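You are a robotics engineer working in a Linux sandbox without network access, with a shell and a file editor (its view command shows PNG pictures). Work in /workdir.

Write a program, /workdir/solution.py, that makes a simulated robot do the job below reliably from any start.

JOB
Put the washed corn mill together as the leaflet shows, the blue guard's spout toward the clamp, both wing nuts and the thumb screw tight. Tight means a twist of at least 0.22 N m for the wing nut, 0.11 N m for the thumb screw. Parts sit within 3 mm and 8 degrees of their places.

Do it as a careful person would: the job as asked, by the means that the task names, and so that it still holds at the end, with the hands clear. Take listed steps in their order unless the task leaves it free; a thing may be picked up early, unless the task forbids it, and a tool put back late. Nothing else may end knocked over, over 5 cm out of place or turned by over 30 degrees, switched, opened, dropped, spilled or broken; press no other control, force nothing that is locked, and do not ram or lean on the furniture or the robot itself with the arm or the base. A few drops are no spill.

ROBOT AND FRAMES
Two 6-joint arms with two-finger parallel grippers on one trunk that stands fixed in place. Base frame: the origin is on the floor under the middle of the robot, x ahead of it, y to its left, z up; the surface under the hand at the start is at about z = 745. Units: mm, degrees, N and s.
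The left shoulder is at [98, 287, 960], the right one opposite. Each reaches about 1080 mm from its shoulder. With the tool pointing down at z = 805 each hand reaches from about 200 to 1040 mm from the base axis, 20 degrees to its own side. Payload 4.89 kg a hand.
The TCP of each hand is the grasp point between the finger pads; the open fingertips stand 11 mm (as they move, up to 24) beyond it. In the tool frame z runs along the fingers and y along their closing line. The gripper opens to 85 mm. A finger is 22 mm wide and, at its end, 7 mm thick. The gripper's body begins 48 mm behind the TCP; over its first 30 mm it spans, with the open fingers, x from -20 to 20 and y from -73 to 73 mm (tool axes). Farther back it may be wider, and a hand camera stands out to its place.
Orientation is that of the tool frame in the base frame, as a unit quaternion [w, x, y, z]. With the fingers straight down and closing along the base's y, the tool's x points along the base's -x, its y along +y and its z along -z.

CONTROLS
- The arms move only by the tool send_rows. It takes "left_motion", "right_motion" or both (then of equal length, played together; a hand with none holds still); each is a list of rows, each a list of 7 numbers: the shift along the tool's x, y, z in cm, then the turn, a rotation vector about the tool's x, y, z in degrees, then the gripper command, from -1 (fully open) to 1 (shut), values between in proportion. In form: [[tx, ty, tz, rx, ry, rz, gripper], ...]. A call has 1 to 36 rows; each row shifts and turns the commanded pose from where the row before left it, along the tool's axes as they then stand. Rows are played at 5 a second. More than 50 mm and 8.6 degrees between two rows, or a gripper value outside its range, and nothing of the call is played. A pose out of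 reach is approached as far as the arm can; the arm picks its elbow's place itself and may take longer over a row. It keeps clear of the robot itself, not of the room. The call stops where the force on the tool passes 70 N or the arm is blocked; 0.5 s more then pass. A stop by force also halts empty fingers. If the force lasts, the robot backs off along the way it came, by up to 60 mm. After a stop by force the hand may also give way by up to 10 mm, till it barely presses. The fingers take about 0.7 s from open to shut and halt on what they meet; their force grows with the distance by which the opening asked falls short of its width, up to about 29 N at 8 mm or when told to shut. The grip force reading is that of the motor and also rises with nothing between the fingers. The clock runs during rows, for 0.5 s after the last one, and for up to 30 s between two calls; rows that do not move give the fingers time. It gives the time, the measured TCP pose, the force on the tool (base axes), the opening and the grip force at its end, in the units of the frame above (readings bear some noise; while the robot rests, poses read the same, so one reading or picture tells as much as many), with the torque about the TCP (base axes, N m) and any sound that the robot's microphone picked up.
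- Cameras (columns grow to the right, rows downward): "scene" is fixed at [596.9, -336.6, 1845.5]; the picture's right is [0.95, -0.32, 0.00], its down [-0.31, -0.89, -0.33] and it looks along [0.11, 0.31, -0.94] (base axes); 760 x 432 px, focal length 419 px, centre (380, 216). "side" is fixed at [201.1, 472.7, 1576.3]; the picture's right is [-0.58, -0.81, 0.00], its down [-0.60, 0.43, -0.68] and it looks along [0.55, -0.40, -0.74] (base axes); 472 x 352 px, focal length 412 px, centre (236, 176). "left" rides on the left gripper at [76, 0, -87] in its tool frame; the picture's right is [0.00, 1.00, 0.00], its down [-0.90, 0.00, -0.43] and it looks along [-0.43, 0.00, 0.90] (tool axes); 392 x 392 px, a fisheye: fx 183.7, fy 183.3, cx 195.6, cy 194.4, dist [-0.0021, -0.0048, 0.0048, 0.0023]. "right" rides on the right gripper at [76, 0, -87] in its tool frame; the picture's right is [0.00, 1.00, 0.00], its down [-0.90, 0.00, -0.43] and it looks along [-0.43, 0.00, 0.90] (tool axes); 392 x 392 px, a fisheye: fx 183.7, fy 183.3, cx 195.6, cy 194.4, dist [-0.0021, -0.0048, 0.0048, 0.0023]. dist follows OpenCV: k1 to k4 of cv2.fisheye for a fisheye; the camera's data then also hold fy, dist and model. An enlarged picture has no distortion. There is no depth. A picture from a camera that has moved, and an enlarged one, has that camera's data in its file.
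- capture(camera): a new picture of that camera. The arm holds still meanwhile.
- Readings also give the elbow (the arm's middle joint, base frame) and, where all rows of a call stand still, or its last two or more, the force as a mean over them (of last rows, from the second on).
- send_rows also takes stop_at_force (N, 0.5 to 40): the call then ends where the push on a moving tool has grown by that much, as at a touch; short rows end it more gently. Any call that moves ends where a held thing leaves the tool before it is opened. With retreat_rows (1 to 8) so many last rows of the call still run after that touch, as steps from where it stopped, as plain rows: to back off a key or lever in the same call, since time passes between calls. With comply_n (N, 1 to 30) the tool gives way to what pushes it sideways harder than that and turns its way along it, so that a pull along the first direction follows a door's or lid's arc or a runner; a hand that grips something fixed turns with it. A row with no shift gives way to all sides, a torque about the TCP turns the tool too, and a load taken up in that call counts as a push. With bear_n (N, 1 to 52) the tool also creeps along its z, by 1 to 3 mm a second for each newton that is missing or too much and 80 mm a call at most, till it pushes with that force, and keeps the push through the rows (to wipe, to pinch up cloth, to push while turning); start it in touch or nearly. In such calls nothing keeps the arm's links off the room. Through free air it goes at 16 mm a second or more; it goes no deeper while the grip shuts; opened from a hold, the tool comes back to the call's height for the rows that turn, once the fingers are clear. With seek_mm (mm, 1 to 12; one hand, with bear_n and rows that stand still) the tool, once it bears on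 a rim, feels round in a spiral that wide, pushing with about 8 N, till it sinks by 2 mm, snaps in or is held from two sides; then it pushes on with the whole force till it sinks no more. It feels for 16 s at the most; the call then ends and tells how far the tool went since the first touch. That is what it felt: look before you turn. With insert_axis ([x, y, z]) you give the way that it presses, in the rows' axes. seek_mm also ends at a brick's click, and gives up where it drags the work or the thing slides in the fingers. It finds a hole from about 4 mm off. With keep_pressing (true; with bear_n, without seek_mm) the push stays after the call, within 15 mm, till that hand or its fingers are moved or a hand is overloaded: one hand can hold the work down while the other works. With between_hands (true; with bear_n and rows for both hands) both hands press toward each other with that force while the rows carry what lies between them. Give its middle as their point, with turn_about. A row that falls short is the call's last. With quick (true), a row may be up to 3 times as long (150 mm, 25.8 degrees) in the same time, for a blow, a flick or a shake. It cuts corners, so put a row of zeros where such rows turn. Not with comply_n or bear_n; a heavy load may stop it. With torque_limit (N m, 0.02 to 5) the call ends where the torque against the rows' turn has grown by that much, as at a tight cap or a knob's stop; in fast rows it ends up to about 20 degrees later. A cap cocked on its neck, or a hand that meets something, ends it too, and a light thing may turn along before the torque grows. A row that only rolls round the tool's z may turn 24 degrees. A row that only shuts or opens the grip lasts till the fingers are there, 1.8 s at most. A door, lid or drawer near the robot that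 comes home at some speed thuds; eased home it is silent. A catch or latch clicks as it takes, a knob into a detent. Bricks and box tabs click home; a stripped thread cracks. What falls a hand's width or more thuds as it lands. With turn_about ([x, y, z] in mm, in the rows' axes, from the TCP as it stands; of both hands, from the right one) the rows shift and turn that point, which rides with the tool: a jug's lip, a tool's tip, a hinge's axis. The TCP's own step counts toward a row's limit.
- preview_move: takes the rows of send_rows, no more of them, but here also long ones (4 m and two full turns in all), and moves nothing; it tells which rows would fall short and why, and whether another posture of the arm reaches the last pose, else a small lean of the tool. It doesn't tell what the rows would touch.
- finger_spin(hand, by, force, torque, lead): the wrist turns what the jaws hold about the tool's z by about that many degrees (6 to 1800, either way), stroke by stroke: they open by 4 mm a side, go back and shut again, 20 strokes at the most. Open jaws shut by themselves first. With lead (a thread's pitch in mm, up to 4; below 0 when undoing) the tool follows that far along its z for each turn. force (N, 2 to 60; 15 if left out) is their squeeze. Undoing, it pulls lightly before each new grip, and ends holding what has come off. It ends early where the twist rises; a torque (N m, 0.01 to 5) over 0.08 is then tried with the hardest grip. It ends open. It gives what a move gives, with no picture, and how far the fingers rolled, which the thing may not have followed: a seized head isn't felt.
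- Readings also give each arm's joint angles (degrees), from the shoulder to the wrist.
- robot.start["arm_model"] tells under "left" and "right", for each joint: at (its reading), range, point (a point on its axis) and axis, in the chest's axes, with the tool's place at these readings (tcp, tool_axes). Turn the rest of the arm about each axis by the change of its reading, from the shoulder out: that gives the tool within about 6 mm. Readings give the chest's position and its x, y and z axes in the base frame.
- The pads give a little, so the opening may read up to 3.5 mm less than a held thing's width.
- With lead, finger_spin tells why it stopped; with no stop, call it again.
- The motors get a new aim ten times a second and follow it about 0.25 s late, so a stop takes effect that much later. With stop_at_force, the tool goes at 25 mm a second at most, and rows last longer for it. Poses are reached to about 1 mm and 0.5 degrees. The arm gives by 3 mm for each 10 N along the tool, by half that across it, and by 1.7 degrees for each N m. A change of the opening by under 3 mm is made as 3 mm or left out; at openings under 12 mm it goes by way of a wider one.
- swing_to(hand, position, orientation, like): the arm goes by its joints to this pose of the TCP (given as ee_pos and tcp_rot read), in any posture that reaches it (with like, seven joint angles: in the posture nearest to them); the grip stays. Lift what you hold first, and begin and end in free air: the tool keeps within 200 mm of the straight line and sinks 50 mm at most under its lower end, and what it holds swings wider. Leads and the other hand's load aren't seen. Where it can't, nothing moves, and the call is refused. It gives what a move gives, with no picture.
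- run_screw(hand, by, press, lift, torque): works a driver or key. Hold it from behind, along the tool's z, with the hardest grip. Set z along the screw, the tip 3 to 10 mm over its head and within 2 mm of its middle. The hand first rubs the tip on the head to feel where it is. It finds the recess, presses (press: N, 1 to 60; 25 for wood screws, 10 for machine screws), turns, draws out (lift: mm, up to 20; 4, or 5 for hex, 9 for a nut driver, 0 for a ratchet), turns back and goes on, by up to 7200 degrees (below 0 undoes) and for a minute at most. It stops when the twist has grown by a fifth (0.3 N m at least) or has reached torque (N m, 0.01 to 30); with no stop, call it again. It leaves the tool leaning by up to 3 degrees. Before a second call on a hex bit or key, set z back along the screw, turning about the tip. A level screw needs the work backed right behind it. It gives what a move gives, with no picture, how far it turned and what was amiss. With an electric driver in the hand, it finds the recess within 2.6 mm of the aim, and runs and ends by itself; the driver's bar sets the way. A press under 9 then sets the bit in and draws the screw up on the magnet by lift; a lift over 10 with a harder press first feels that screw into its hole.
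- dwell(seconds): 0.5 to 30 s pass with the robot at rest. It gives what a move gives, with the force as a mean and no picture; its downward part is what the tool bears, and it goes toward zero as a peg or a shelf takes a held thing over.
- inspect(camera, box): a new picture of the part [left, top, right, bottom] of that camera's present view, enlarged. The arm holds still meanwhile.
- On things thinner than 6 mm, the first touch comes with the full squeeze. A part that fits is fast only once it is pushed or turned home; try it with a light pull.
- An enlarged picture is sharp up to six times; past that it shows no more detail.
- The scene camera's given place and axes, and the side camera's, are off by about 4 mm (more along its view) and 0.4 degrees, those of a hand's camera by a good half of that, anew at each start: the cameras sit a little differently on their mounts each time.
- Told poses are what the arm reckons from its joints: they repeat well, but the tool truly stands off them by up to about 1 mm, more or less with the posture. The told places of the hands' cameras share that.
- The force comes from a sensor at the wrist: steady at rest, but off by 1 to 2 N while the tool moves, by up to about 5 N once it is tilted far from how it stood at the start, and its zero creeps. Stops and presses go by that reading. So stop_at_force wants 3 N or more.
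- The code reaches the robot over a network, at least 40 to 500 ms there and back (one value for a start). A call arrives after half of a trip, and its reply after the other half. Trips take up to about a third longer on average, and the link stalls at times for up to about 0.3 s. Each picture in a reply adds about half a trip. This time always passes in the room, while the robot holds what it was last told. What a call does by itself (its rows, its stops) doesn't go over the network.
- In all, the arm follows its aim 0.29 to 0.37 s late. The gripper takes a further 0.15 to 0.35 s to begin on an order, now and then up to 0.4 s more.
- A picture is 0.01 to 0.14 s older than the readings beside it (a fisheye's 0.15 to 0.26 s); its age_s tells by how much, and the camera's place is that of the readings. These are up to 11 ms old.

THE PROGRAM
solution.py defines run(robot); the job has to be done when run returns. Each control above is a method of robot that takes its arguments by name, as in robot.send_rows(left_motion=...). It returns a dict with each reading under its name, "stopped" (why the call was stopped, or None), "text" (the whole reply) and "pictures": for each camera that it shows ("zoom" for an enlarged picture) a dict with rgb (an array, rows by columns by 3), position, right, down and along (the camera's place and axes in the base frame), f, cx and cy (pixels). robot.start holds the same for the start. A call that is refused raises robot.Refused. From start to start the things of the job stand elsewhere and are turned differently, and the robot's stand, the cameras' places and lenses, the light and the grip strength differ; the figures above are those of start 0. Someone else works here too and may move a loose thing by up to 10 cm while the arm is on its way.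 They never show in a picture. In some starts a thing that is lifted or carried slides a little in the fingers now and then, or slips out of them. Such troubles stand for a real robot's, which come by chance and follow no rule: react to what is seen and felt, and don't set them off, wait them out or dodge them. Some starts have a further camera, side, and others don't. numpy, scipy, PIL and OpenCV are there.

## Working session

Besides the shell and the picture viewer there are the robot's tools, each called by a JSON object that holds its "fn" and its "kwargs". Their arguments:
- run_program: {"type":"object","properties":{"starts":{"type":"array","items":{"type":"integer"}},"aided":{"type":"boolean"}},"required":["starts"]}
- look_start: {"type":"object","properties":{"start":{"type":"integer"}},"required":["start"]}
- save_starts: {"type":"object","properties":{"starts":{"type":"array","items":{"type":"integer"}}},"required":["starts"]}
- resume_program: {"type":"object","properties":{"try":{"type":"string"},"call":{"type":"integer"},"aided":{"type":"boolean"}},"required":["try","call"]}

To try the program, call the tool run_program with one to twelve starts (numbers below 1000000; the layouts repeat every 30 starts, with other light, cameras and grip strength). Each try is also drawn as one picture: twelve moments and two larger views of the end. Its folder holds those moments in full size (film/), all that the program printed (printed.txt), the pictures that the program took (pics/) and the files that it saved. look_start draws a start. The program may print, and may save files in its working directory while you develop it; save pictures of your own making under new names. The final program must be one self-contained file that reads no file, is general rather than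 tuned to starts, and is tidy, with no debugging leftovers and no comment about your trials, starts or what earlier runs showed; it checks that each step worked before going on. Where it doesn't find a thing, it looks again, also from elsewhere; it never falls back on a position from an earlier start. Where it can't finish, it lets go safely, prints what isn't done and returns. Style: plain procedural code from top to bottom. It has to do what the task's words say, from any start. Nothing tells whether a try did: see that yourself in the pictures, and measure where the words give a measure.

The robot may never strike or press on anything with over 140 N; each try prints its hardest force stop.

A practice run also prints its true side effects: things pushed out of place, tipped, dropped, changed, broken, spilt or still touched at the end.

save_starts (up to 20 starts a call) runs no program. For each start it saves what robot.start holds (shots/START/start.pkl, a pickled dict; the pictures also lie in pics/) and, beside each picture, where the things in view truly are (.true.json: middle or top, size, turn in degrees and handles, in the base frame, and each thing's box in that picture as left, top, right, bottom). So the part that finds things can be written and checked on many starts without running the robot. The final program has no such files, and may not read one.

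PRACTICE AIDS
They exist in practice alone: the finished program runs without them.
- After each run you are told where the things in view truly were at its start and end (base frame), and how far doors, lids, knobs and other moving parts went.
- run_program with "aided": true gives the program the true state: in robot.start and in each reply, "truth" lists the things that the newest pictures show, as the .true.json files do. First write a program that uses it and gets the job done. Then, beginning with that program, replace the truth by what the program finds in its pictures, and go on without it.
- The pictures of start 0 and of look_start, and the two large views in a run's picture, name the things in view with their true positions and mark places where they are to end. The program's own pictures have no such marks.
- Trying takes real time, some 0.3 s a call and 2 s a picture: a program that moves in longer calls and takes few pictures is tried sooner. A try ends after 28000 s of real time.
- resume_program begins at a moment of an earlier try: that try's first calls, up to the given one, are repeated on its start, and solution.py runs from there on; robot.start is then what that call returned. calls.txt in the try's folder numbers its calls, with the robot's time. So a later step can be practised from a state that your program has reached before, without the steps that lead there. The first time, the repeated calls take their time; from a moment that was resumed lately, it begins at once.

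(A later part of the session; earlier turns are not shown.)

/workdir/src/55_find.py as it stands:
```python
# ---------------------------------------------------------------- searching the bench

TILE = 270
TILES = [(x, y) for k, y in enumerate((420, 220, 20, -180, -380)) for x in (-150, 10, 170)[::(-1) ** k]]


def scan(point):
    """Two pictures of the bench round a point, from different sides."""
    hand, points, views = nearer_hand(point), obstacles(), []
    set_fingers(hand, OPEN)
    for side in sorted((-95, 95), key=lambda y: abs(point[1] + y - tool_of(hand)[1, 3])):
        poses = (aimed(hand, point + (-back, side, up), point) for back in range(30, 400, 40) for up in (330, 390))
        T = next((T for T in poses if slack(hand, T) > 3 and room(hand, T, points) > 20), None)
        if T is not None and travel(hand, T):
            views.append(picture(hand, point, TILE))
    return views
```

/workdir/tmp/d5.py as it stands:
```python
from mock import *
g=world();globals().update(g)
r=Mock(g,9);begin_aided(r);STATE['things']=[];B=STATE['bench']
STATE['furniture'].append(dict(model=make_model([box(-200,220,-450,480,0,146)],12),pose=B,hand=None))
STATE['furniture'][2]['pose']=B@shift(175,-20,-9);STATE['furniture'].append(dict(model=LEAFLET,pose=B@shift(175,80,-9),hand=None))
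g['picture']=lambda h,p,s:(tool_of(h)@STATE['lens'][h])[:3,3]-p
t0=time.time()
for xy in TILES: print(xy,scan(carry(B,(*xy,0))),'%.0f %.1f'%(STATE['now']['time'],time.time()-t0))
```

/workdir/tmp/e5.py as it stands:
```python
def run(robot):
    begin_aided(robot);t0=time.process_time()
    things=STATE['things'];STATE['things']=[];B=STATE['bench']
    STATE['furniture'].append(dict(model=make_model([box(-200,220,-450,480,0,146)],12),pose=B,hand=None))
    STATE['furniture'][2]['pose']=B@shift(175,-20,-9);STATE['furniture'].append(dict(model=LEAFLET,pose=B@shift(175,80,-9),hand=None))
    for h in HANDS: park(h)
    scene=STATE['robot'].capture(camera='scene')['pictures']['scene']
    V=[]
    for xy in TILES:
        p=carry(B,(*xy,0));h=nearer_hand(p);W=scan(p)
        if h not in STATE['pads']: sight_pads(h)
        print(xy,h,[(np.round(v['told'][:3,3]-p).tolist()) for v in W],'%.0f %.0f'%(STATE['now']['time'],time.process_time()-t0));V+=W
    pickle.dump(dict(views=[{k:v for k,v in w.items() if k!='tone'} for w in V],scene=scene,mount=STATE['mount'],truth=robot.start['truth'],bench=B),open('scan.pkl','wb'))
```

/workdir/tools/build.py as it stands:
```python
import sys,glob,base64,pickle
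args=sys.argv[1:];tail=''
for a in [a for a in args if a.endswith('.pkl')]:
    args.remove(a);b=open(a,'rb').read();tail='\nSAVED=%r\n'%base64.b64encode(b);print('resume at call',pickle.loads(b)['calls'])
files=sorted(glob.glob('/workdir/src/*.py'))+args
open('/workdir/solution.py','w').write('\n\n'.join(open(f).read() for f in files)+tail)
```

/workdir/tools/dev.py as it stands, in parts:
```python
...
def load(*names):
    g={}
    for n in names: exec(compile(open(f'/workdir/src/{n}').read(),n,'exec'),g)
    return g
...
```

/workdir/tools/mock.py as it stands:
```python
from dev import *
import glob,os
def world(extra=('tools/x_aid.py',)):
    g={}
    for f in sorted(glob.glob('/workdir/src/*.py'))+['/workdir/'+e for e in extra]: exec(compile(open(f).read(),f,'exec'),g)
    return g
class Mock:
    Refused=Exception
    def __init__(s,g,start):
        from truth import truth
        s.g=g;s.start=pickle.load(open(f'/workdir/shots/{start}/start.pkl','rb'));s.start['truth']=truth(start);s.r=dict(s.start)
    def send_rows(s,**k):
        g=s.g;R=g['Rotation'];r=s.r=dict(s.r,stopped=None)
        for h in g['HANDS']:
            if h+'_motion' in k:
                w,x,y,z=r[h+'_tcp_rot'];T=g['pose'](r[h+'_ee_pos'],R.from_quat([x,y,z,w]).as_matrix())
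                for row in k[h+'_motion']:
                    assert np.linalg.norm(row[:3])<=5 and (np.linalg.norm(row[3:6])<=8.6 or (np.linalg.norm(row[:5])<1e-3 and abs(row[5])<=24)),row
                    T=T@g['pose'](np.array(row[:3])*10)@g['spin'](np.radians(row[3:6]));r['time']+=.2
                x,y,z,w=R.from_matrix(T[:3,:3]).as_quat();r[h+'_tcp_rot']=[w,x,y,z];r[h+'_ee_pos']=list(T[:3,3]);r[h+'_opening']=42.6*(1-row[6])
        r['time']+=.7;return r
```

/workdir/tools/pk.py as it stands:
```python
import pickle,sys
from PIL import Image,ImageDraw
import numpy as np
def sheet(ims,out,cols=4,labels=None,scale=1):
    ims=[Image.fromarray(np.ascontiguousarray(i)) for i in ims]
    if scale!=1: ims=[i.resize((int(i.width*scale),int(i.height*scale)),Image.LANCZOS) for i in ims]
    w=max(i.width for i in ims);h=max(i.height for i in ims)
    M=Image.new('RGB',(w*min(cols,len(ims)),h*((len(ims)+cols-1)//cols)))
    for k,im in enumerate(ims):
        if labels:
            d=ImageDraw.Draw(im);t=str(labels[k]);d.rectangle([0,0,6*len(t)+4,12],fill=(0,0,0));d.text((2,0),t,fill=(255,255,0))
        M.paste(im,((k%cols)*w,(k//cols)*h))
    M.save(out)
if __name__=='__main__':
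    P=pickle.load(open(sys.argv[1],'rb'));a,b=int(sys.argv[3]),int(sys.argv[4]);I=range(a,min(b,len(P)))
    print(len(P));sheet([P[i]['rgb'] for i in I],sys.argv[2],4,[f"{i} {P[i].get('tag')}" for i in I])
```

{"fn": "run_program", "kwargs": {"starts": [6], "aided": true}}

```text
start 6: the program ran to its end; ended at 22 s after 19 calls; force stops 0; side effects: none; picture: runs/014_start6/film.png
truly, at the start (base frame, mm): mill body middle [865.0, -52.0, 826.0], turned -90.0 degrees; auger middle [1016.0, -344.0, 768.0], turned 148.0 degrees; ring burr middle [842.0, 322.0, 758.0], turned -30.0 degrees; hub burr middle [746.0, 344.0, 763.0], turned -175.0 degrees; meal guard middle [840.0, 149.0, 765.0], turned -104.0 degrees; thrust ring middle [782.0, -435.0, 757.0], turned -147.0 degrees; mill spring middle [873.0, -416.0, 761.0], turned -177.0 degrees; thrust cup middle [800.0, -239.0, 760.0], turned -103.0 degrees; mill yoke middle [980.0, 220.0, 779.0], turned 0.0 degrees; spacer sleeve middle [779.0, 273.0, 769.0], turned 8.0 degrees; fibre washer middle [755.0, 180.0, 766.0], turned -90.0 degrees; spacer sleeve middle [719.0, -72.0, 769.0], turned 57.0 degrees; fibre washer middle [755.0, 120.0, 766.0], turned -90.0 degrees; mill hopper middle [780.0, -329.0, 796.0], turned 90.0 degrees; wing nut middle [919.0, 232.0, 764.0], turned 79.0 degrees; wing nut middle [1054.0, 201.0, 755.0], turned -163.0 degrees
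truly, at the end (base frame, mm): mill body middle [865.0, -52.0, 826.0], turned -90.0 degrees; auger middle [1016.0, -344.0, 768.0], turned 148.0 degrees; ring burr middle [842.0, 322.0, 758.0], turned -30.0 degrees; hub burr middle [746.0, 344.0, 763.0], turned -175.0 degrees; meal guard middle [840.0, 149.0, 765.0], turned -104.0 degrees; thrust ring middle [782.0, -435.0, 757.0], turned -147.0 degrees; mill spring middle [873.0, -416.0, 761.0], turned -177.0 degrees; thrust cup middle [800.0, -239.0, 760.0], turned -103.0 degrees; mill yoke middle [980.0, 220.0, 779.0], turned 0.0 degrees; spacer sleeve middle [779.0, 273.0, 769.0], turned 8.0 degrees; fibre washer middle [755.0, 180.0, 766.0], turned -90.0 degrees; spacer sleeve middle [719.0, -72.0, 769.0], turned 57.0 degrees; fibre washer middle [755.0, 120.0, 766.0], turned -90.0 degrees; mill hopper middle [780.0, -329.0, 796.0], turned 90.0 degrees; wing nut middle [919.0, 232.0, 764.0], turned 79.0 degrees; wing nut middle [1054.0, 201.0, 755.0], turned -163.0 degrees
(-150, 420) left [] 13 1
(10, 420) left [] 13 1
(170, 420) left [] 13 1
(170, 220) left [] 13 1
(10, 220) left [] 13 1
(-150, 220) left [] 13 1
(-150, 20) right [] 21 2
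(10, 20) right [] 21 2
(170, 20) right [] 21 2
(170, -180) right [] 21 2
(10, -180) right [] 21 3
(-150, -180) right [] 21 3
(-150, -380) right [] 21 3
(10, -380) right [] 21 3
(170, -380) right [] 21 3
```

```bash
cd /workdir && sed -i 's/room(hand, T, points) > 20), None)/room(hand, T, points) > 16), None)/' src/55_find.py && ./py tmp/d5.py;./py tools/build.py tools/x_aid.py tmp/e5.py
```

```text
(-150, 420) [array([-30., -95., 330.]), array([-30.,  95., 330.])] 8 0.1
(10, 420) [array([-110.,   95.,  330.]), array([-110.,  -95.,  330.])] 11 0.2
(170, 420) [array([-230.,  -95.,  330.]), array([-190.,   95.,  330.])] 14 0.2
(170, 220) [array([-190.,   95.,  330.]), array([-270.,  -95.,  330.])] 17 0.3
(10, 220) [array([-150.,  -95.,  330.]), array([-110.,   95.,  330.])] 20 0.3
(-150, 220) [array([-30.,  95., 330.]), array([-30., -95., 330.])] 24 0.4
(-150, 20) [array([-30., -95., 330.]), array([-150.,   95.,  330.])] 34 0.6
(10, 20) [array([-230.,   95.,  330.]), array([-110.,  -95.,  330.])] 38 0.7
(170, 20) [array([-230.,  -95.,  330.]), array([-350.,   95.,  330.])] 41 0.7
(170, -180) [array([-270.,   95.,  330.]), array([-190.,  -95.,  330.])] 45 0.8
(10, -180) [array([-110.,  -95.,  330.]), array([-150.,   95.,  330.])] 48 0.8
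(-150, -180) [array([-30.,  95., 330.]), array([-30., -95., 330.])] 51 0.9
(-150, -380) [array([-30.,  95., 330.]), array([-30., -95., 330.])] 55 0.9
(10, -380) [array([-110.,  -95.,  330.]), array([-110.,   95.,  330.])] 58 1.0
(170, -380) [array([-230.,   95.,  330.]), array([-190.,  -95.,  330.])] 62 1.0
```

{"fn": "run_program", "kwargs": {"starts": [6], "aided": true}}

```text
start 6: the program ran to its end; ended at 100 s after 80 calls; force stops 0; side effects: none; picture: runs/015_start6/film.png
truly, at the start (base frame, mm): mill body middle [865.0, -52.0, 826.0], turned -90.0 degrees; auger middle [1016.0, -344.0, 768.0], turned 148.0 degrees; ring burr middle [842.0, 322.0, 758.0], turned -30.0 degrees; hub burr middle [746.0, 344.0, 763.0], turned -175.0 degrees; meal guard middle [840.0, 149.0, 765.0], turned -104.0 degrees; thrust ring middle [782.0, -435.0, 757.0], turned -147.0 degrees; mill spring middle [873.0, -416.0, 761.0], turned -177.0 degrees; thrust cup middle [800.0, -239.0, 760.0], turned -103.0 degrees; mill yoke middle [980.0, 220.0, 779.0], turned 0.0 degrees; spacer sleeve middle [779.0, 273.0, 769.0], turned 8.0 degrees; fibre washer middle [755.0, 180.0, 766.0], turned -90.0 degrees; spacer sleeve middle [719.0, -72.0, 769.0], turned 57.0 degrees; fibre washer middle [755.0, 120.0, 766.0], turned -90.0 degrees; mill hopper middle [780.0, -329.0, 796.0], turned 90.0 degrees; wing nut middle [919.0, 232.0, 764.0], turned 79.0 degrees; wing nut middle [1054.0, 201.0, 755.0], turned -163.0 degrees
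truly, at the end (base frame, mm): mill body middle [865.0, -52.0, 826.0], turned -90.0 degrees; auger middle [1016.0, -344.0, 768.0], turned 148.0 degrees; ring burr middle [842.0, 322.0, 758.0], turned -30.0 degrees; hub burr middle [746.0, 344.0, 763.0], turned -175.0 degrees; meal guard middle [840.0, 149.0, 765.0], turned -104.0 degrees; thrust ring middle [782.0, -435.0, 757.0], turned -147.0 degrees; mill spring middle [873.0, -416.0, 761.0], turned -177.0 degrees; thrust cup middle [800.0, -239.0, 760.0], turned -103.0 degrees; mill yoke middle [980.0, 220.0, 779.0], turned 0.0 degrees; spacer sleeve middle [779.0, 273.0, 769.0], turned 8.0 degrees; fibre washer middle [755.0, 180.0, 766.0], turned -90.0 degrees; spacer sleeve middle [719.0, -72.0, 769.0], turned 57.0 degrees; fibre washer middle [755.0, 120.0, 766.0], turned -90.0 degrees; mill hopper middle [780.0, -329.0, 796.0], turned 90.0 degrees; wing nut middle [919.0, 232.0, 764.0], turned 79.0 degrees; wing nut middle [1054.0, 201.0, 755.0], turned -163.0 degrees
(-150, 420) left [[-30.0, 94.0, 330.0], [-30.0, -94.0, 330.0]] 18 1
(10, 420) left [[-70.0, -95.0, 330.0], [-70.0, 94.0, 330.0]] 24 1
(170, 420) left [[-150.0, 95.0, 331.0], [-190.0, -94.0, 330.0]] 29 1
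(170, 220) left [[-190.0, 95.0, 330.0], [-270.0, -94.0, 330.0]] 33 1
(10, 220) left [[-150.0, -95.0, 331.0], [-71.0, 95.0, 331.0]] 38 1
(-150, 220) left [[-30.0, 95.0, 330.0], [-31.0, -95.0, 330.0]] 42 2
(-150, 20) right [[-31.0, -95.0, 330.0], [-70.0, 94.0, 331.0]] 61 3
(10, 20) right [[-190.0, 95.0, 330.0], [-69.0, -95.0, 330.0]] 66 3
(170, 20) right [[-190.0, -96.0, 330.0], [-270.0, 95.0, 329.0]] 71 3
(170, -180) right [[-189.0, 95.0, 330.0], [-149.0, -95.0, 331.0]] 76 3
(10, -180) right [[-71.0, -95.0, 330.0], [-109.0, 95.0, 331.0]] 81 3
(-150, -180) right [[-30.0, 95.0, 330.0], [-29.0, -96.0, 330.0]] 85 3
(-150, -380) right [[-30.0, 95.0, 329.0], [-30.0, -96.0, 329.0]] 90 3
(10, -380) right [[-70.0, -95.0, 330.0], [-70.0, 95.0, 330.0]] 95 3
(170, -380) right [[-150.0, 95.0, 329.0], [-190.0, -95.0, 330.0]] 100 3
```

```bash
cd /workdir && ./py - <<'EOF'
import sys;sys.path.insert(0,'tools')
import pickle
from pk import sheet
D=pickle.load(open('runs/015_start6/scan.pkl','rb'))
sheet([v['rgb'] for v in D['views']],'tmp/a.png',6,None,.82)
EOF
```

```text
(no output)
```

View /workdir/tmp/a.png

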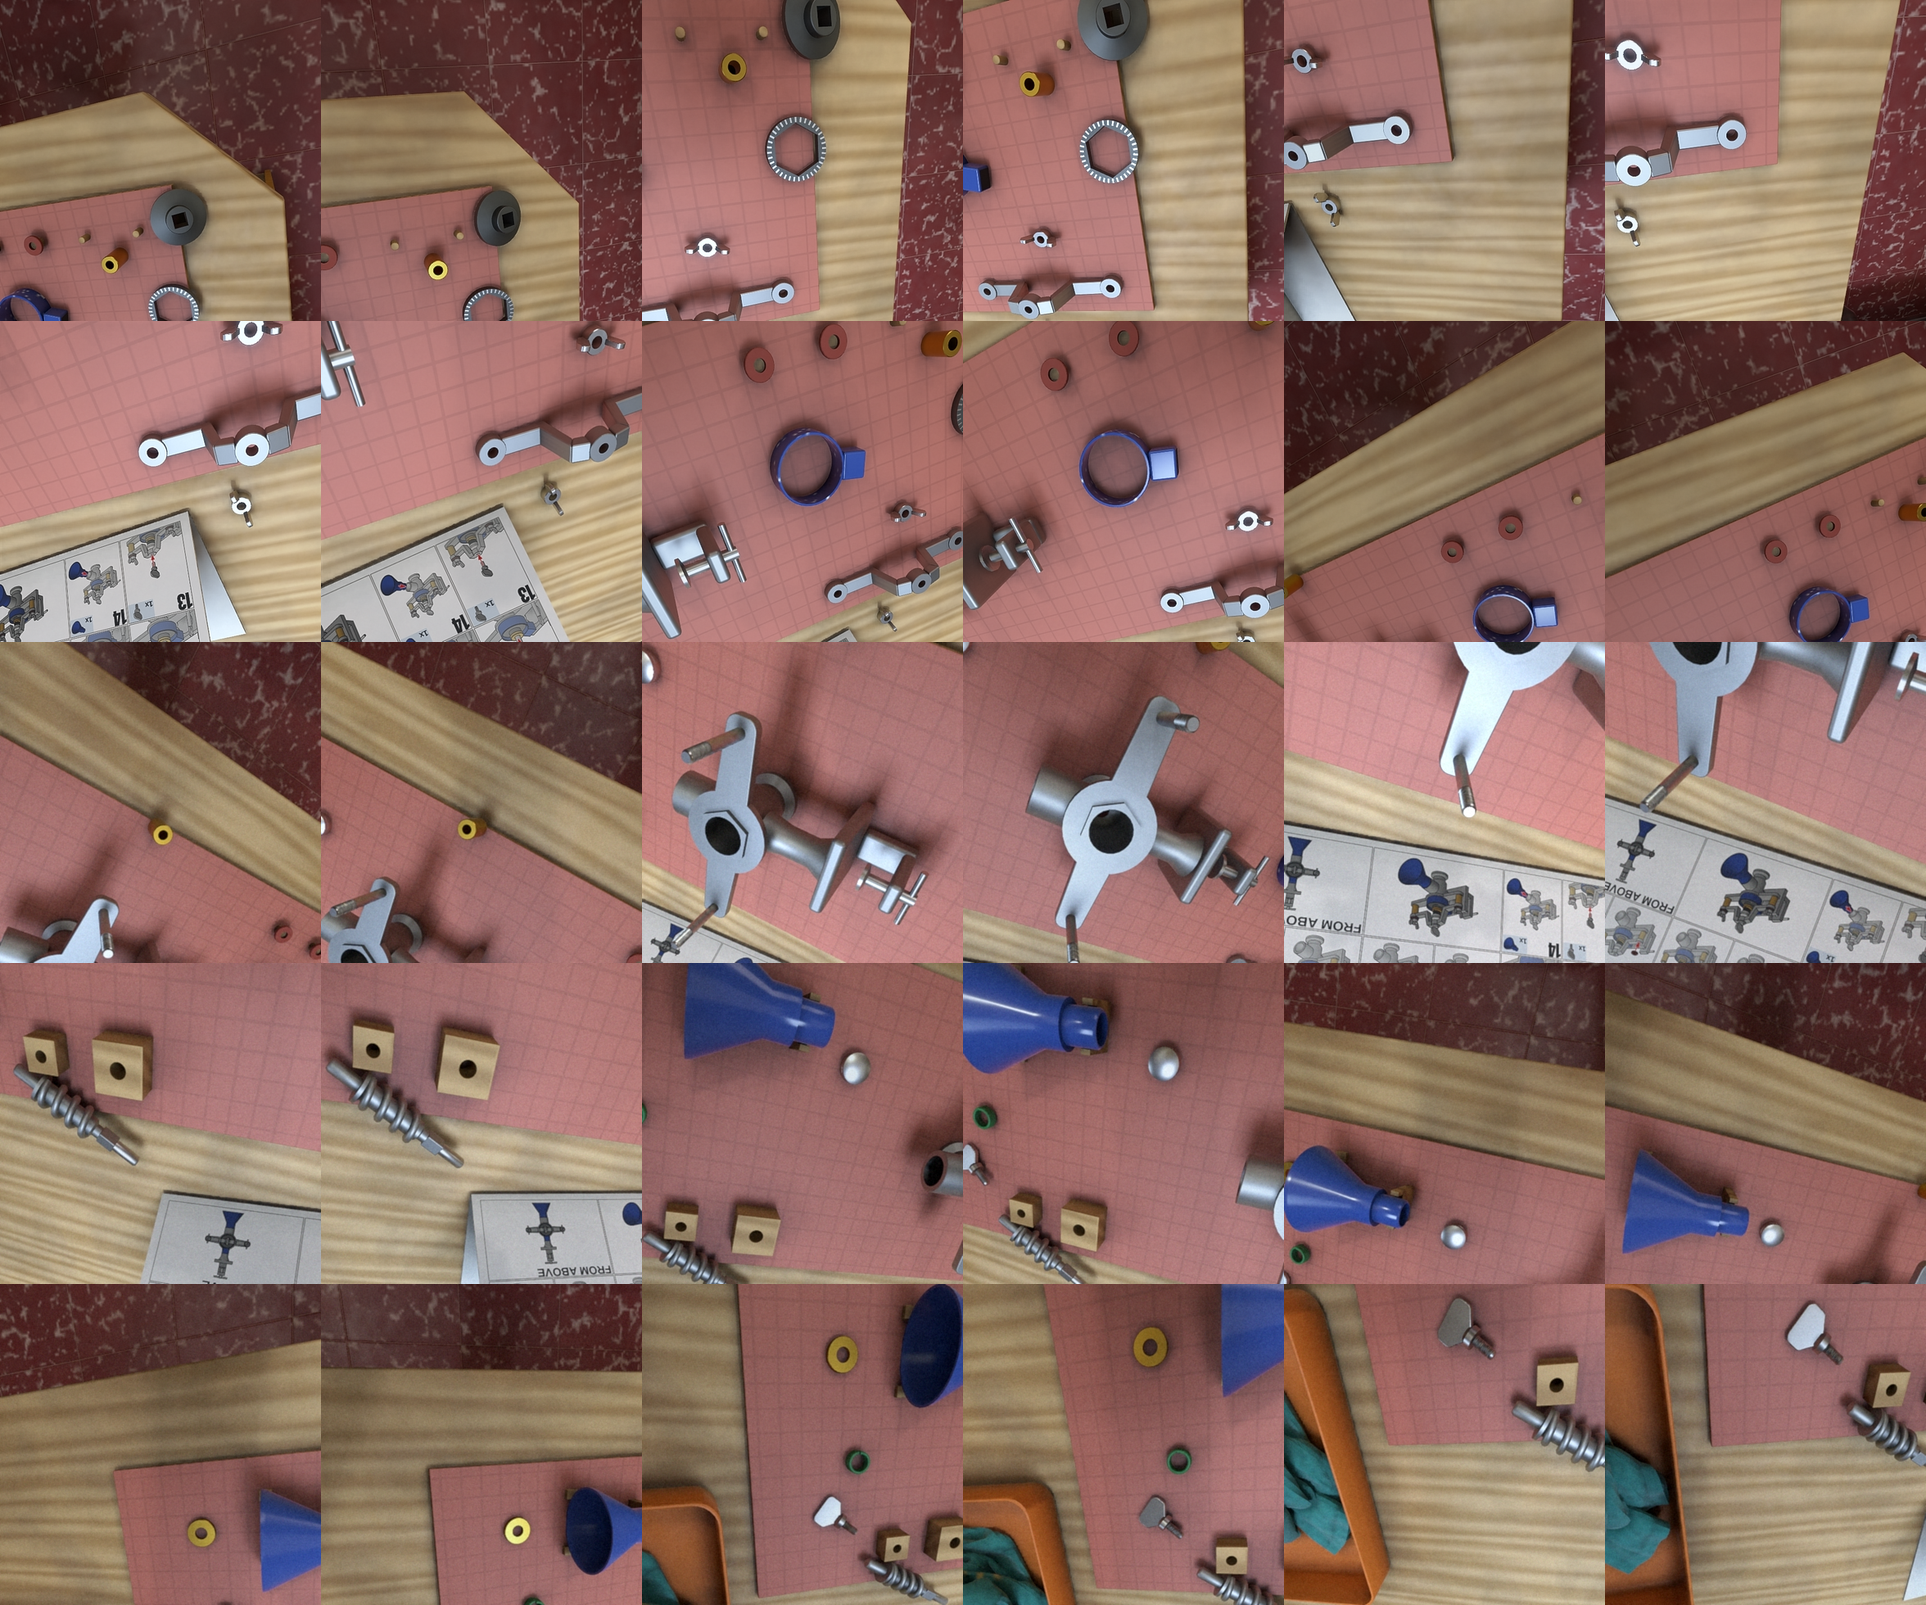

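```bash
cd /workdir && ls && ls src tools tmp runs && wc -l src/*.py
```

```text
pics
py
runs
shots
solution.py
src
start0
tmp
tools
runs:
002_start0
003_start0
004_start0
005_start16
005_start2
005_start5
006_start16
006_start9
007_start16
008_start16
009_start16
010_start16
011_start16
012_start16
013_start16
014_start6
015_start6

src:
10_geom.py
20_parts.py
30_fit.py
40_arm.py
50_look.py
55_find.py
60_handle.py
65_move.py
68_body.py
70_steps.py

tmp:
a.png
aug.pkl
b.png
body.pkl
c.png
d1.py
d2.py
d3.py
d4.py
d5.py
e1.py
e2.py
e3.py
e3lib.py
e4.py
e4lib.py
e5.py
mount.pkl
v.py
v2.py
v3.py
v4.py
v5.py
v6.py
v7.py
v8.py

tools:
build.py
dev.py
mock.py
mont.py
pk.py
shapefit.py
snaps.py
truth.py
x_aid.py
x_lib.py
x_lib2.py
  166 src/10_geom.py
  108 src/20_parts.py
  144 src/30_fit.py
  253 src/40_arm.py
  157 src/50_look.py
   16 src/55_find.py
   91 src/60_handle.py
  148 src/65_move.py
   63 src/68_body.py
   38 src/70_steps.py
 1184 total
```

```bash
cd /workdir && cat src/10_geom.py src/20_parts.py
```

```text
from itertools import islice

import cv2
import numpy as np
from scipy import ndimage
from scipy.spatial import KDTree
from scipy.spatial.distance import cdist
from scipy.spatial.transform import Rotation

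# ---------------------------------------------------------------- poses

X, Y, Z = np.eye(3)


def unit(v):
    return v / np.maximum(np.linalg.norm(v, axis=-1, keepdims=True), 1e-9)


def pose(at=(0, 0, 0), rot=np.eye(3)):
    """4x4 poses from places and rotation matrices (single or stacked)."""
    at, rot = np.asarray(at, float), np.asarray(rot, float)
    T = np.zeros(np.broadcast_shapes(at.shape[:-1], rot.shape[:-2]) + (4, 4))
    T[..., :3, :3], T[..., :3, 3], T[..., 3, 3] = rot, at, 1
    return T


def shift(x=0.0, y=0.0, z=0.0):
    return pose((x, y, z))


def spin(vector):
    """Pose that turns by a rotation vector in radians."""
    vector = np.asarray(vector, float)
    rot = Rotation.from_rotvec(vector.reshape(-1, 3)).as_matrix()
    return pose(rot=rot.reshape(vector.shape[:-1] + (3, 3)))


def turn(axis, degrees):
    return spin(np.radians(np.asarray(degrees, float))[..., None] * axis)


def inv(T):
    back = np.swapaxes(T[..., :3, :3], -1, -2)
    return pose(-(back @ T[..., :3, 3:])[..., 0], back)


def carry(T, points):
    """Points moved by a pose, or by each of a stack of poses."""
    points = np.asarray(points, float)
    place = T[..., None, :3, 3] if points.ndim > 1 else T[..., :3, 3]
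    return points @ np.swapaxes(T[..., :3, :3], -1, -2) + place


def about(point, T):
    """The turn T, made about a point."""
    return pose(point) @ T @ pose(-np.asarray(point))


def swing(a, b):
    """The smallest turn that takes direction a to direction b."""
    axis = np.cross(a, b)
    if np.linalg.norm(axis) < 1e-6:
        axis = np.cross(a, X if abs(a[0]) < 0.9 else Y)
    return spin(unit(axis) * np.arccos(np.clip(unit(a) @ unit(b), -1, 1)))


def angle(a, b):
    return np.degrees(np.arccos(np.clip(np.sum(unit(a) * unit(b), -1), -1, 1)))


def heading(v):
    return np.degrees(np.arctan2(v[..., 1], v[..., 0]))


def wrap(degrees, period=360):
    return (degrees + period / 2) % period - period / 2


def rotvec(T):
    return Rotation.from_matrix(T[..., :3, :3]).as_rotvec()


# ---------------------------------------------------------------- solids


def lathe(profile, frame=np.eye(4)):
    """Rings of a turned solid. A profile point is (radius, z) or (half flats, z, sides)."""
    a = np.radians(np.arange(48) * 7.5)
    rings = []
    for r, z, *sides in profile:
        if sides:
            r = r / np.cos(wrap(a, 2 * np.pi / sides[0]))
        rings.append(np.stack([r * np.cos(a), r * np.sin(a), np.full(48, float(z))], 1))
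    return carry(frame, np.array(rings))


def rod(r, z0, z1, frame=np.eye(4), bore=0.0):
    return lathe([(bore, z0), (r, z0), (r, z1), (bore, z1)], frame)


def slab(outline, z0, z1, frame=np.eye(4)):
    """Rings of a convex outline drawn out from z0 to z1."""
    outline = np.array(outline, float)
    middle = np.broadcast_to(outline.mean(0), outline.shape)
    rings = [np.c_[xy, np.full(len(xy), float(z))]
             for xy, z in ((middle, z0), (outline, z0), (outline, z1), (middle, z1))]
    return carry(frame, np.array(rings))


def box(x0, x1, y0, y1, z0, z1, frame=np.eye(4)):
    return slab([(x0, y0), (x1, y0), (x1, y1), (x0, y1)], z0, z1, frame)


def coil(r, wire, z0, z1, turns, start=0.0):
    """Rings of a wire wound round the z axis."""
    t = np.linspace(0, 1, int(abs(turns) * 24) + 1)
    a, b = np.radians(start + 360 * turns * t)[:, None], np.radians(np.arange(18) * 20)
    size = np.where((t > 0) & (t < 1), wire, 0)[:, None]
    radius = r + size * np.cos(b)
    return np.stack([radius * np.cos(a), radius * np.sin(a),
                     (z0 + (z1 - z0) * t)[:, None] + size * np.sin(b)], -1)


def thin(points, cell):
    """One point of each occupied cell of a grid."""
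    key = np.floor(points / cell).astype(np.int64) @ [1, 4096, 4096 ** 2]
    return points[np.unique(key, return_index=True)[1]]


def skin_of(solids, step):
    """Points on the surfaces of solids, about a step apart."""
    points = []
    for rings in solids:
        for a, b in zip(rings, np.roll(rings, -1, 0)):
            a2, b2 = np.roll(a, -1, 0), np.roll(b, -1, 0)
            n = [int(np.linalg.norm(d, axis=-1).max() / step * 1.3) + 2
                 for d in (b - a, np.r_[a2 - a, b2 - b])]
            u = np.linspace(0, 1, n[0])[:, None, None, None]
            v = np.linspace(0, 1, n[1])[:, None, None]
            points.append(((a + (a2 - a) * v) * (1 - u) + (b + (b2 - b) * v) * u).reshape(-1, 3))
    return thin(np.concatenate(points), step)


def make_model(solids, step):
    """Surface points, and points along all mesh edges with the normals to both sides."""
    edges = []
    for v in solids:
        up, on = np.roll(v, -1, 0), np.roll(v, -1, 1)
        area = np.cross(on - up, np.roll(up, -1, 1) - v)
        area *= np.sign(np.sum(area * (v - v.mean((0, 1)))))
        normal = unit(area) * (np.linalg.norm(area, axis=-1, keepdims=True) > 1e-6)
        edges += [np.stack([v, end, normal, np.roll(normal, 1, k)], -2).reshape(-1, 4, 3)
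                  for k, end in ((0, on), (1, up))]
    a, b, n1, n2 = np.concatenate(edges).transpose(1, 0, 2)
    bend = angle(n1, n2)
    real = (bend > 2) & (np.linalg.norm(n1, axis=1) * np.linalg.norm(n2, axis=1) > 0.5)
    length = np.linalg.norm(b - a, axis=1) * real
    total = np.cumsum(length)
    s = np.arange(0.6 * step, total[-1], 1.2 * step)
    k = np.searchsorted(total, s)
    skin = skin_of(solids, 0.7 * step)
    middle = (skin.min(0) + skin.max(0)) / 2
    return dict(at=b[k] + unit(a - b)[k] * (total[k] - s)[:, None], along=unit(b - a)[k],
                n1=n1[k], n2=n2[k], sharp=bend[k] > 28, step=step, middle=middle,
                radius=np.linalg.norm(skin - middle, axis=1).max(),
                skin=skin, hull=thin(skin, 1.4), rough=thin(skin, 6))
# ---------------------------------------------------------------- the parts (mm; z is up as fitted)

UPRIGHT, ALONG_X, ON_EDGE = np.eye(4), turn(Y, 90), turn(X, 90)
STUDS = (78.0, -78.0)
ANY_WAY = None


def body_solids():
    """The barrel's axis is z, the hopper socket points along x and the clamp the other way."""
    half = [(34 * np.cos(a), 34 * np.sin(a)) for a in np.linspace(-1.153, 1.153, 18)]
    half += [(11, 83.6), (9.5, 87.1), (6, 88.6), (-6, 88.6), (-9.5, 87.1), (-11, 83.6)]
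    level = shift(z=55) @ ALONG_X
    return [lathe([(0, 0), (24, 0), (24, 5.7), (15.5, 9.7), (15.5, 22), (21.5, 27), (21.5, 77), (0, 77)]),
            slab(half + [(-x, -y) for x, y in half], 77, 85),
            lathe([(15.8, 55), (19, 84), (19, 85, 6), (19, 89, 6), (15.8, 89)]),
            rod(18.9, 20, 57.8, level, 13.7),
            lathe([(0, -20), (13, -20), (13, -63.5), (18, -81.5), (0, -81.5)], level),
            box(-91.2, -81.5, -34, 34, 0, 80.5), box(-140.8, -91.2, -13, 13, 0, 11),
            box(-140.8, -131.6, -13, 13, 11, 68.4),
            lathe([(0, -154), (4, -154), (4, -111), (11, -111), (11, -108), (0, -108)], level),
            rod(2.5, -26, 26, shift(-149.5, 0, 55) @ ON_EDGE),
            *[lathe([(0, 85), (3.9, 85), (3.9, 143), (2.9, 144), (0, 144)], shift(y=y)) for y in STUDS]]


def auger_solids():
    return [lathe([(0, 0), (4.9, 0), (5.9, 2), (5.9, 24.7), (13.9, 24.7), (13.9, 27.7), (9, 27.7),
                   (9, 82.8), (6, 83.8), (6, 91.4), (5.7, 91.4, 4), (5.7, 107.3, 4), (5.5, 107.3),
                   (5.5, 131), (4, 134), (0, 134)]),
            coil(11.2, 3.6, 29.7, 81.3, 3.61)]


def ring_burr_solids():
    return [lathe([(19.5, 0, 6), (27, 0), (27, 8.4), (19.5, 8.4, 6)]),
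            *[box(23, 27, -0.75, 0.75, 7, 8.9, turn(Z, a)) for a in range(0, 360, 10)]]


def yoke_solids():
    under, over = [(67, 0), (28.5, 0), (20.4, 35.9), (10, 38.4)], [(67, 7.1), (35.4, 7.1), (25.4, 45.7), (10, 48.9)]
    bar = [[(a, -7.6, b), (a, 7.6, b), (c, 7.6, d), (c, -7.6, d)] for (a, b), (c, d) in zip(under, over)]
    bar = np.array([[(67, 0, 0)] * 4, *bar, [(10, 0, 38.4)] * 4], float)
    return [rod(11.7, 36.9, 50.5, bore=3.9), *[carry(turn(Z, a), bar) for a in (90, -90)],
            *[rod(11.85, 0, 9.3, shift(y=y), 4.4) for y in STUDS]]


def wing_nut_solids():
    wing = [(7.5, 2.3), (14.1, 4.1), (19.8, 15.2), (18, 20.2), (12, 20.7), (7.5, 10.8)]
    return [rod(8.5, 0, 10.1, bore=4.2), *[slab(wing, -1.75, 1.75, turn(Z, a) @ ON_EDGE) for a in (0, 180)]]


def thumb_screw_solids():
    head = [(3.5, 23.6), (15.6, 32.9), (15.6, 41.7), (14.1, 44.6), (11.4, 46.3)]
    return [lathe([(0, 0), (2.7, 0), (3.7, 1), (3.7, 18.5), (8, 18.5), (8, 23.6), (0, 23.6)]),
            slab(head + [(-x, z) for x, z in head[::-1]], -2.15, 2.15, ON_EDGE)]


def hopper_solids():
    return [lathe([(12.2, 0), (12.4, 0), (13.4, 2), (13.4, 25.6), (17.9, 25.6), (17.9, 45), (43.2, 95.7),
                   (41.1, 95.7), (14.9, 45)])]


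def kind(solids, step, fold, pinches, rests=(UPRIGHT,), two_sided=False):
    """fold: how many turns about z fit alike (24 for a round part). A pinch is a point, the headings
    of the closing line, the width there, how far the tips may reach past the point, and a cost."""
    return dict(model=make_model(solids, step), fold=fold, pinches=pinches, rests=rests, two_sided=two_sided)


KINDS = {
    "body": kind(body_solids(), 1.0, 1, [((-56, 0, 55), (90,), 26, (14, 10), 0)]),
    "auger": kind(auger_solids(), 0.8, 24, [((0, 0, 100), (0, 90), 11.4, (9, 6, 4), 0),
                                            ((0, 0, 100), ANY_WAY, 13, (9, 6, 4), 1.5)],
                  ALONG_X @ turn(Z, np.arange(4) * 90)),
    "ring burr": kind(ring_burr_solids(), 0.6, 6, [((0, 0, 4.5), (0, 60, 120), 47, (3, 2), 0)]),
    "hub burr": kind([lathe([(6.5, 0.85, 4), (27, 0.85), (27, 5.9), (13, 10), (12.95, 19), (6.5, 19, 4)])], 0.6, 4,
                     [((0, 0, 14.5), ANY_WAY, 26, (3.5, 2), 0), ((0, 0, 3.5), ANY_WAY, 54, (8, 5, 2), 3)]),
    "guard": kind([rod(30.35, 0, 21.6, bore=28.3), box(-51.9, -30.5, -11.75, 11.75, 0, 18.5)], 0.6, 1,
                  [((0, 0, 11), (60, 75, 90, 105, 120), 60.7, (7, 4), 0), ((-42, 0, 10), (90,), 23.5, (6, 3), 2)]),
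    "thrust ring": kind([rod(13.7, 0, 5.9, bore=6.1)], 0.6, 24, [((0, 0, 3), ANY_WAY, 27.4, (6, 2, 1), 0)], two_sided=True),
    "spring": kind([lathe([(8.4, 1.8), (9.4, 0.8), (9.9, 0.8), (10.9, 1.8), (10.9, 11.8), (9.9, 12.8), (9.4, 12.8),
                           (8.4, 11.8)])], 0.6, 24, [((0, 0, 7), ANY_WAY, 22, (5, 3), 0)], two_sided=True),
    "cup": kind([lathe([(0, 7), (6.1, 7), (6.1, 0), (12.45, 0), (12.45, 11.3), (7.5, 12.4), (0, 13)])], 0.6, 24,
                [((0, 0, 5.5), ANY_WAY, 25, (6, 3.5, 2), 0)], (UPRIGHT, ALONG_X)),
    "sleeve": kind([rod(8.9, 0.3, 29.7, bore=4.4)], 0.6, 24, [((0, 0, 15), ANY_WAY, 18, (6, 3, 0), 0)], two_sided=True),
    "yoke": kind(yoke_solids(), 1.0, 2, [((0, 0, 44), (0,), 23.4, (6, 3), 0)]),
    "washer": kind([rod(11, 0.4, 3.5, bore=4.4)], 0.6, 24, [((0, 0, 2), ANY_WAY, 22, (5, 1.2, 0.6), 0)], two_sided=True),
    "wing nut": kind(wing_nut_solids(), 0.6, 2, [((0, 0, 5), (90,), 17, (3, 2), 0)], turn(X, [0, 32, -32])),
    "thumb screw": kind(thumb_screw_solids(), 0.6, 2, [((0, 0, 37), (90,), 4.3, (8, 4), 0),
                                                       ((0, 0, 21), ANY_WAY, 16, (5, 3), 1)], ()),
    "hopper": kind(hopper_solids(), 1.0, 24, [((0, 0, 37.5), ANY_WAY, 35.8, (12, 8), 0)]),
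}

PAD = make_model([slab([(11, -37.5), *[(7 + 4 * np.cos(a), 4 * np.sin(a) - 4) for a in np.radians(np.arange(5) * 22.5)],
                        *[(-7 - 4 * np.sin(a), 4 * np.cos(a) - 4) for a in np.radians(np.arange(5) * 22.5)],
                        (-11, -37.5)], -6.8, 0, ON_EDGE)], 0.6)

# The bench's frame lies in the middle of the mat's top, x away from the robot.
MAT_HALF, MAT_THICK = np.array([150, 430]), 9
TABLE = np.array([(-240, -705), (550, 515)])
SCREW_STAND = shift(100, -280, 14)
MAT = make_model([box(-150, 150, -430, 430, -MAT_THICK, 0)], 6)
FIXTURES = make_model([lathe([(7, 0), (20, 0, 4), (20, 24, 4), (7, 24)], shift(100, -210)),
                       lathe([(4.5, -14), (15, -14, 4), (15, 0, 4), (4.5, 0)], SCREW_STAND),
                       *[rod(3.5, 0, 14, shift(-110, y)) for y in (330, 390)],
                       *[rod(6.5, 0, 10, shift(-110, y)) for y in (210, 270)],
                       box(-106, -64, -210, -202, 0, 29), box(-106, -98, -210, -202, 29, 39),
                       box(-72, -64, -210, -202, 29, 39), box(-122, -110, -290, -280, 0, 10),
                       box(-60, -48, -290, -280, 0, 10)], 1.0)
TRAY = make_model([box(20, 335, -720, -462, -MAT_THICK, 75)], 6)
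LEAFLET = make_model([box(0, 3, -210, 210, 0, 297, turn(Y, 29.5))], 4)
```

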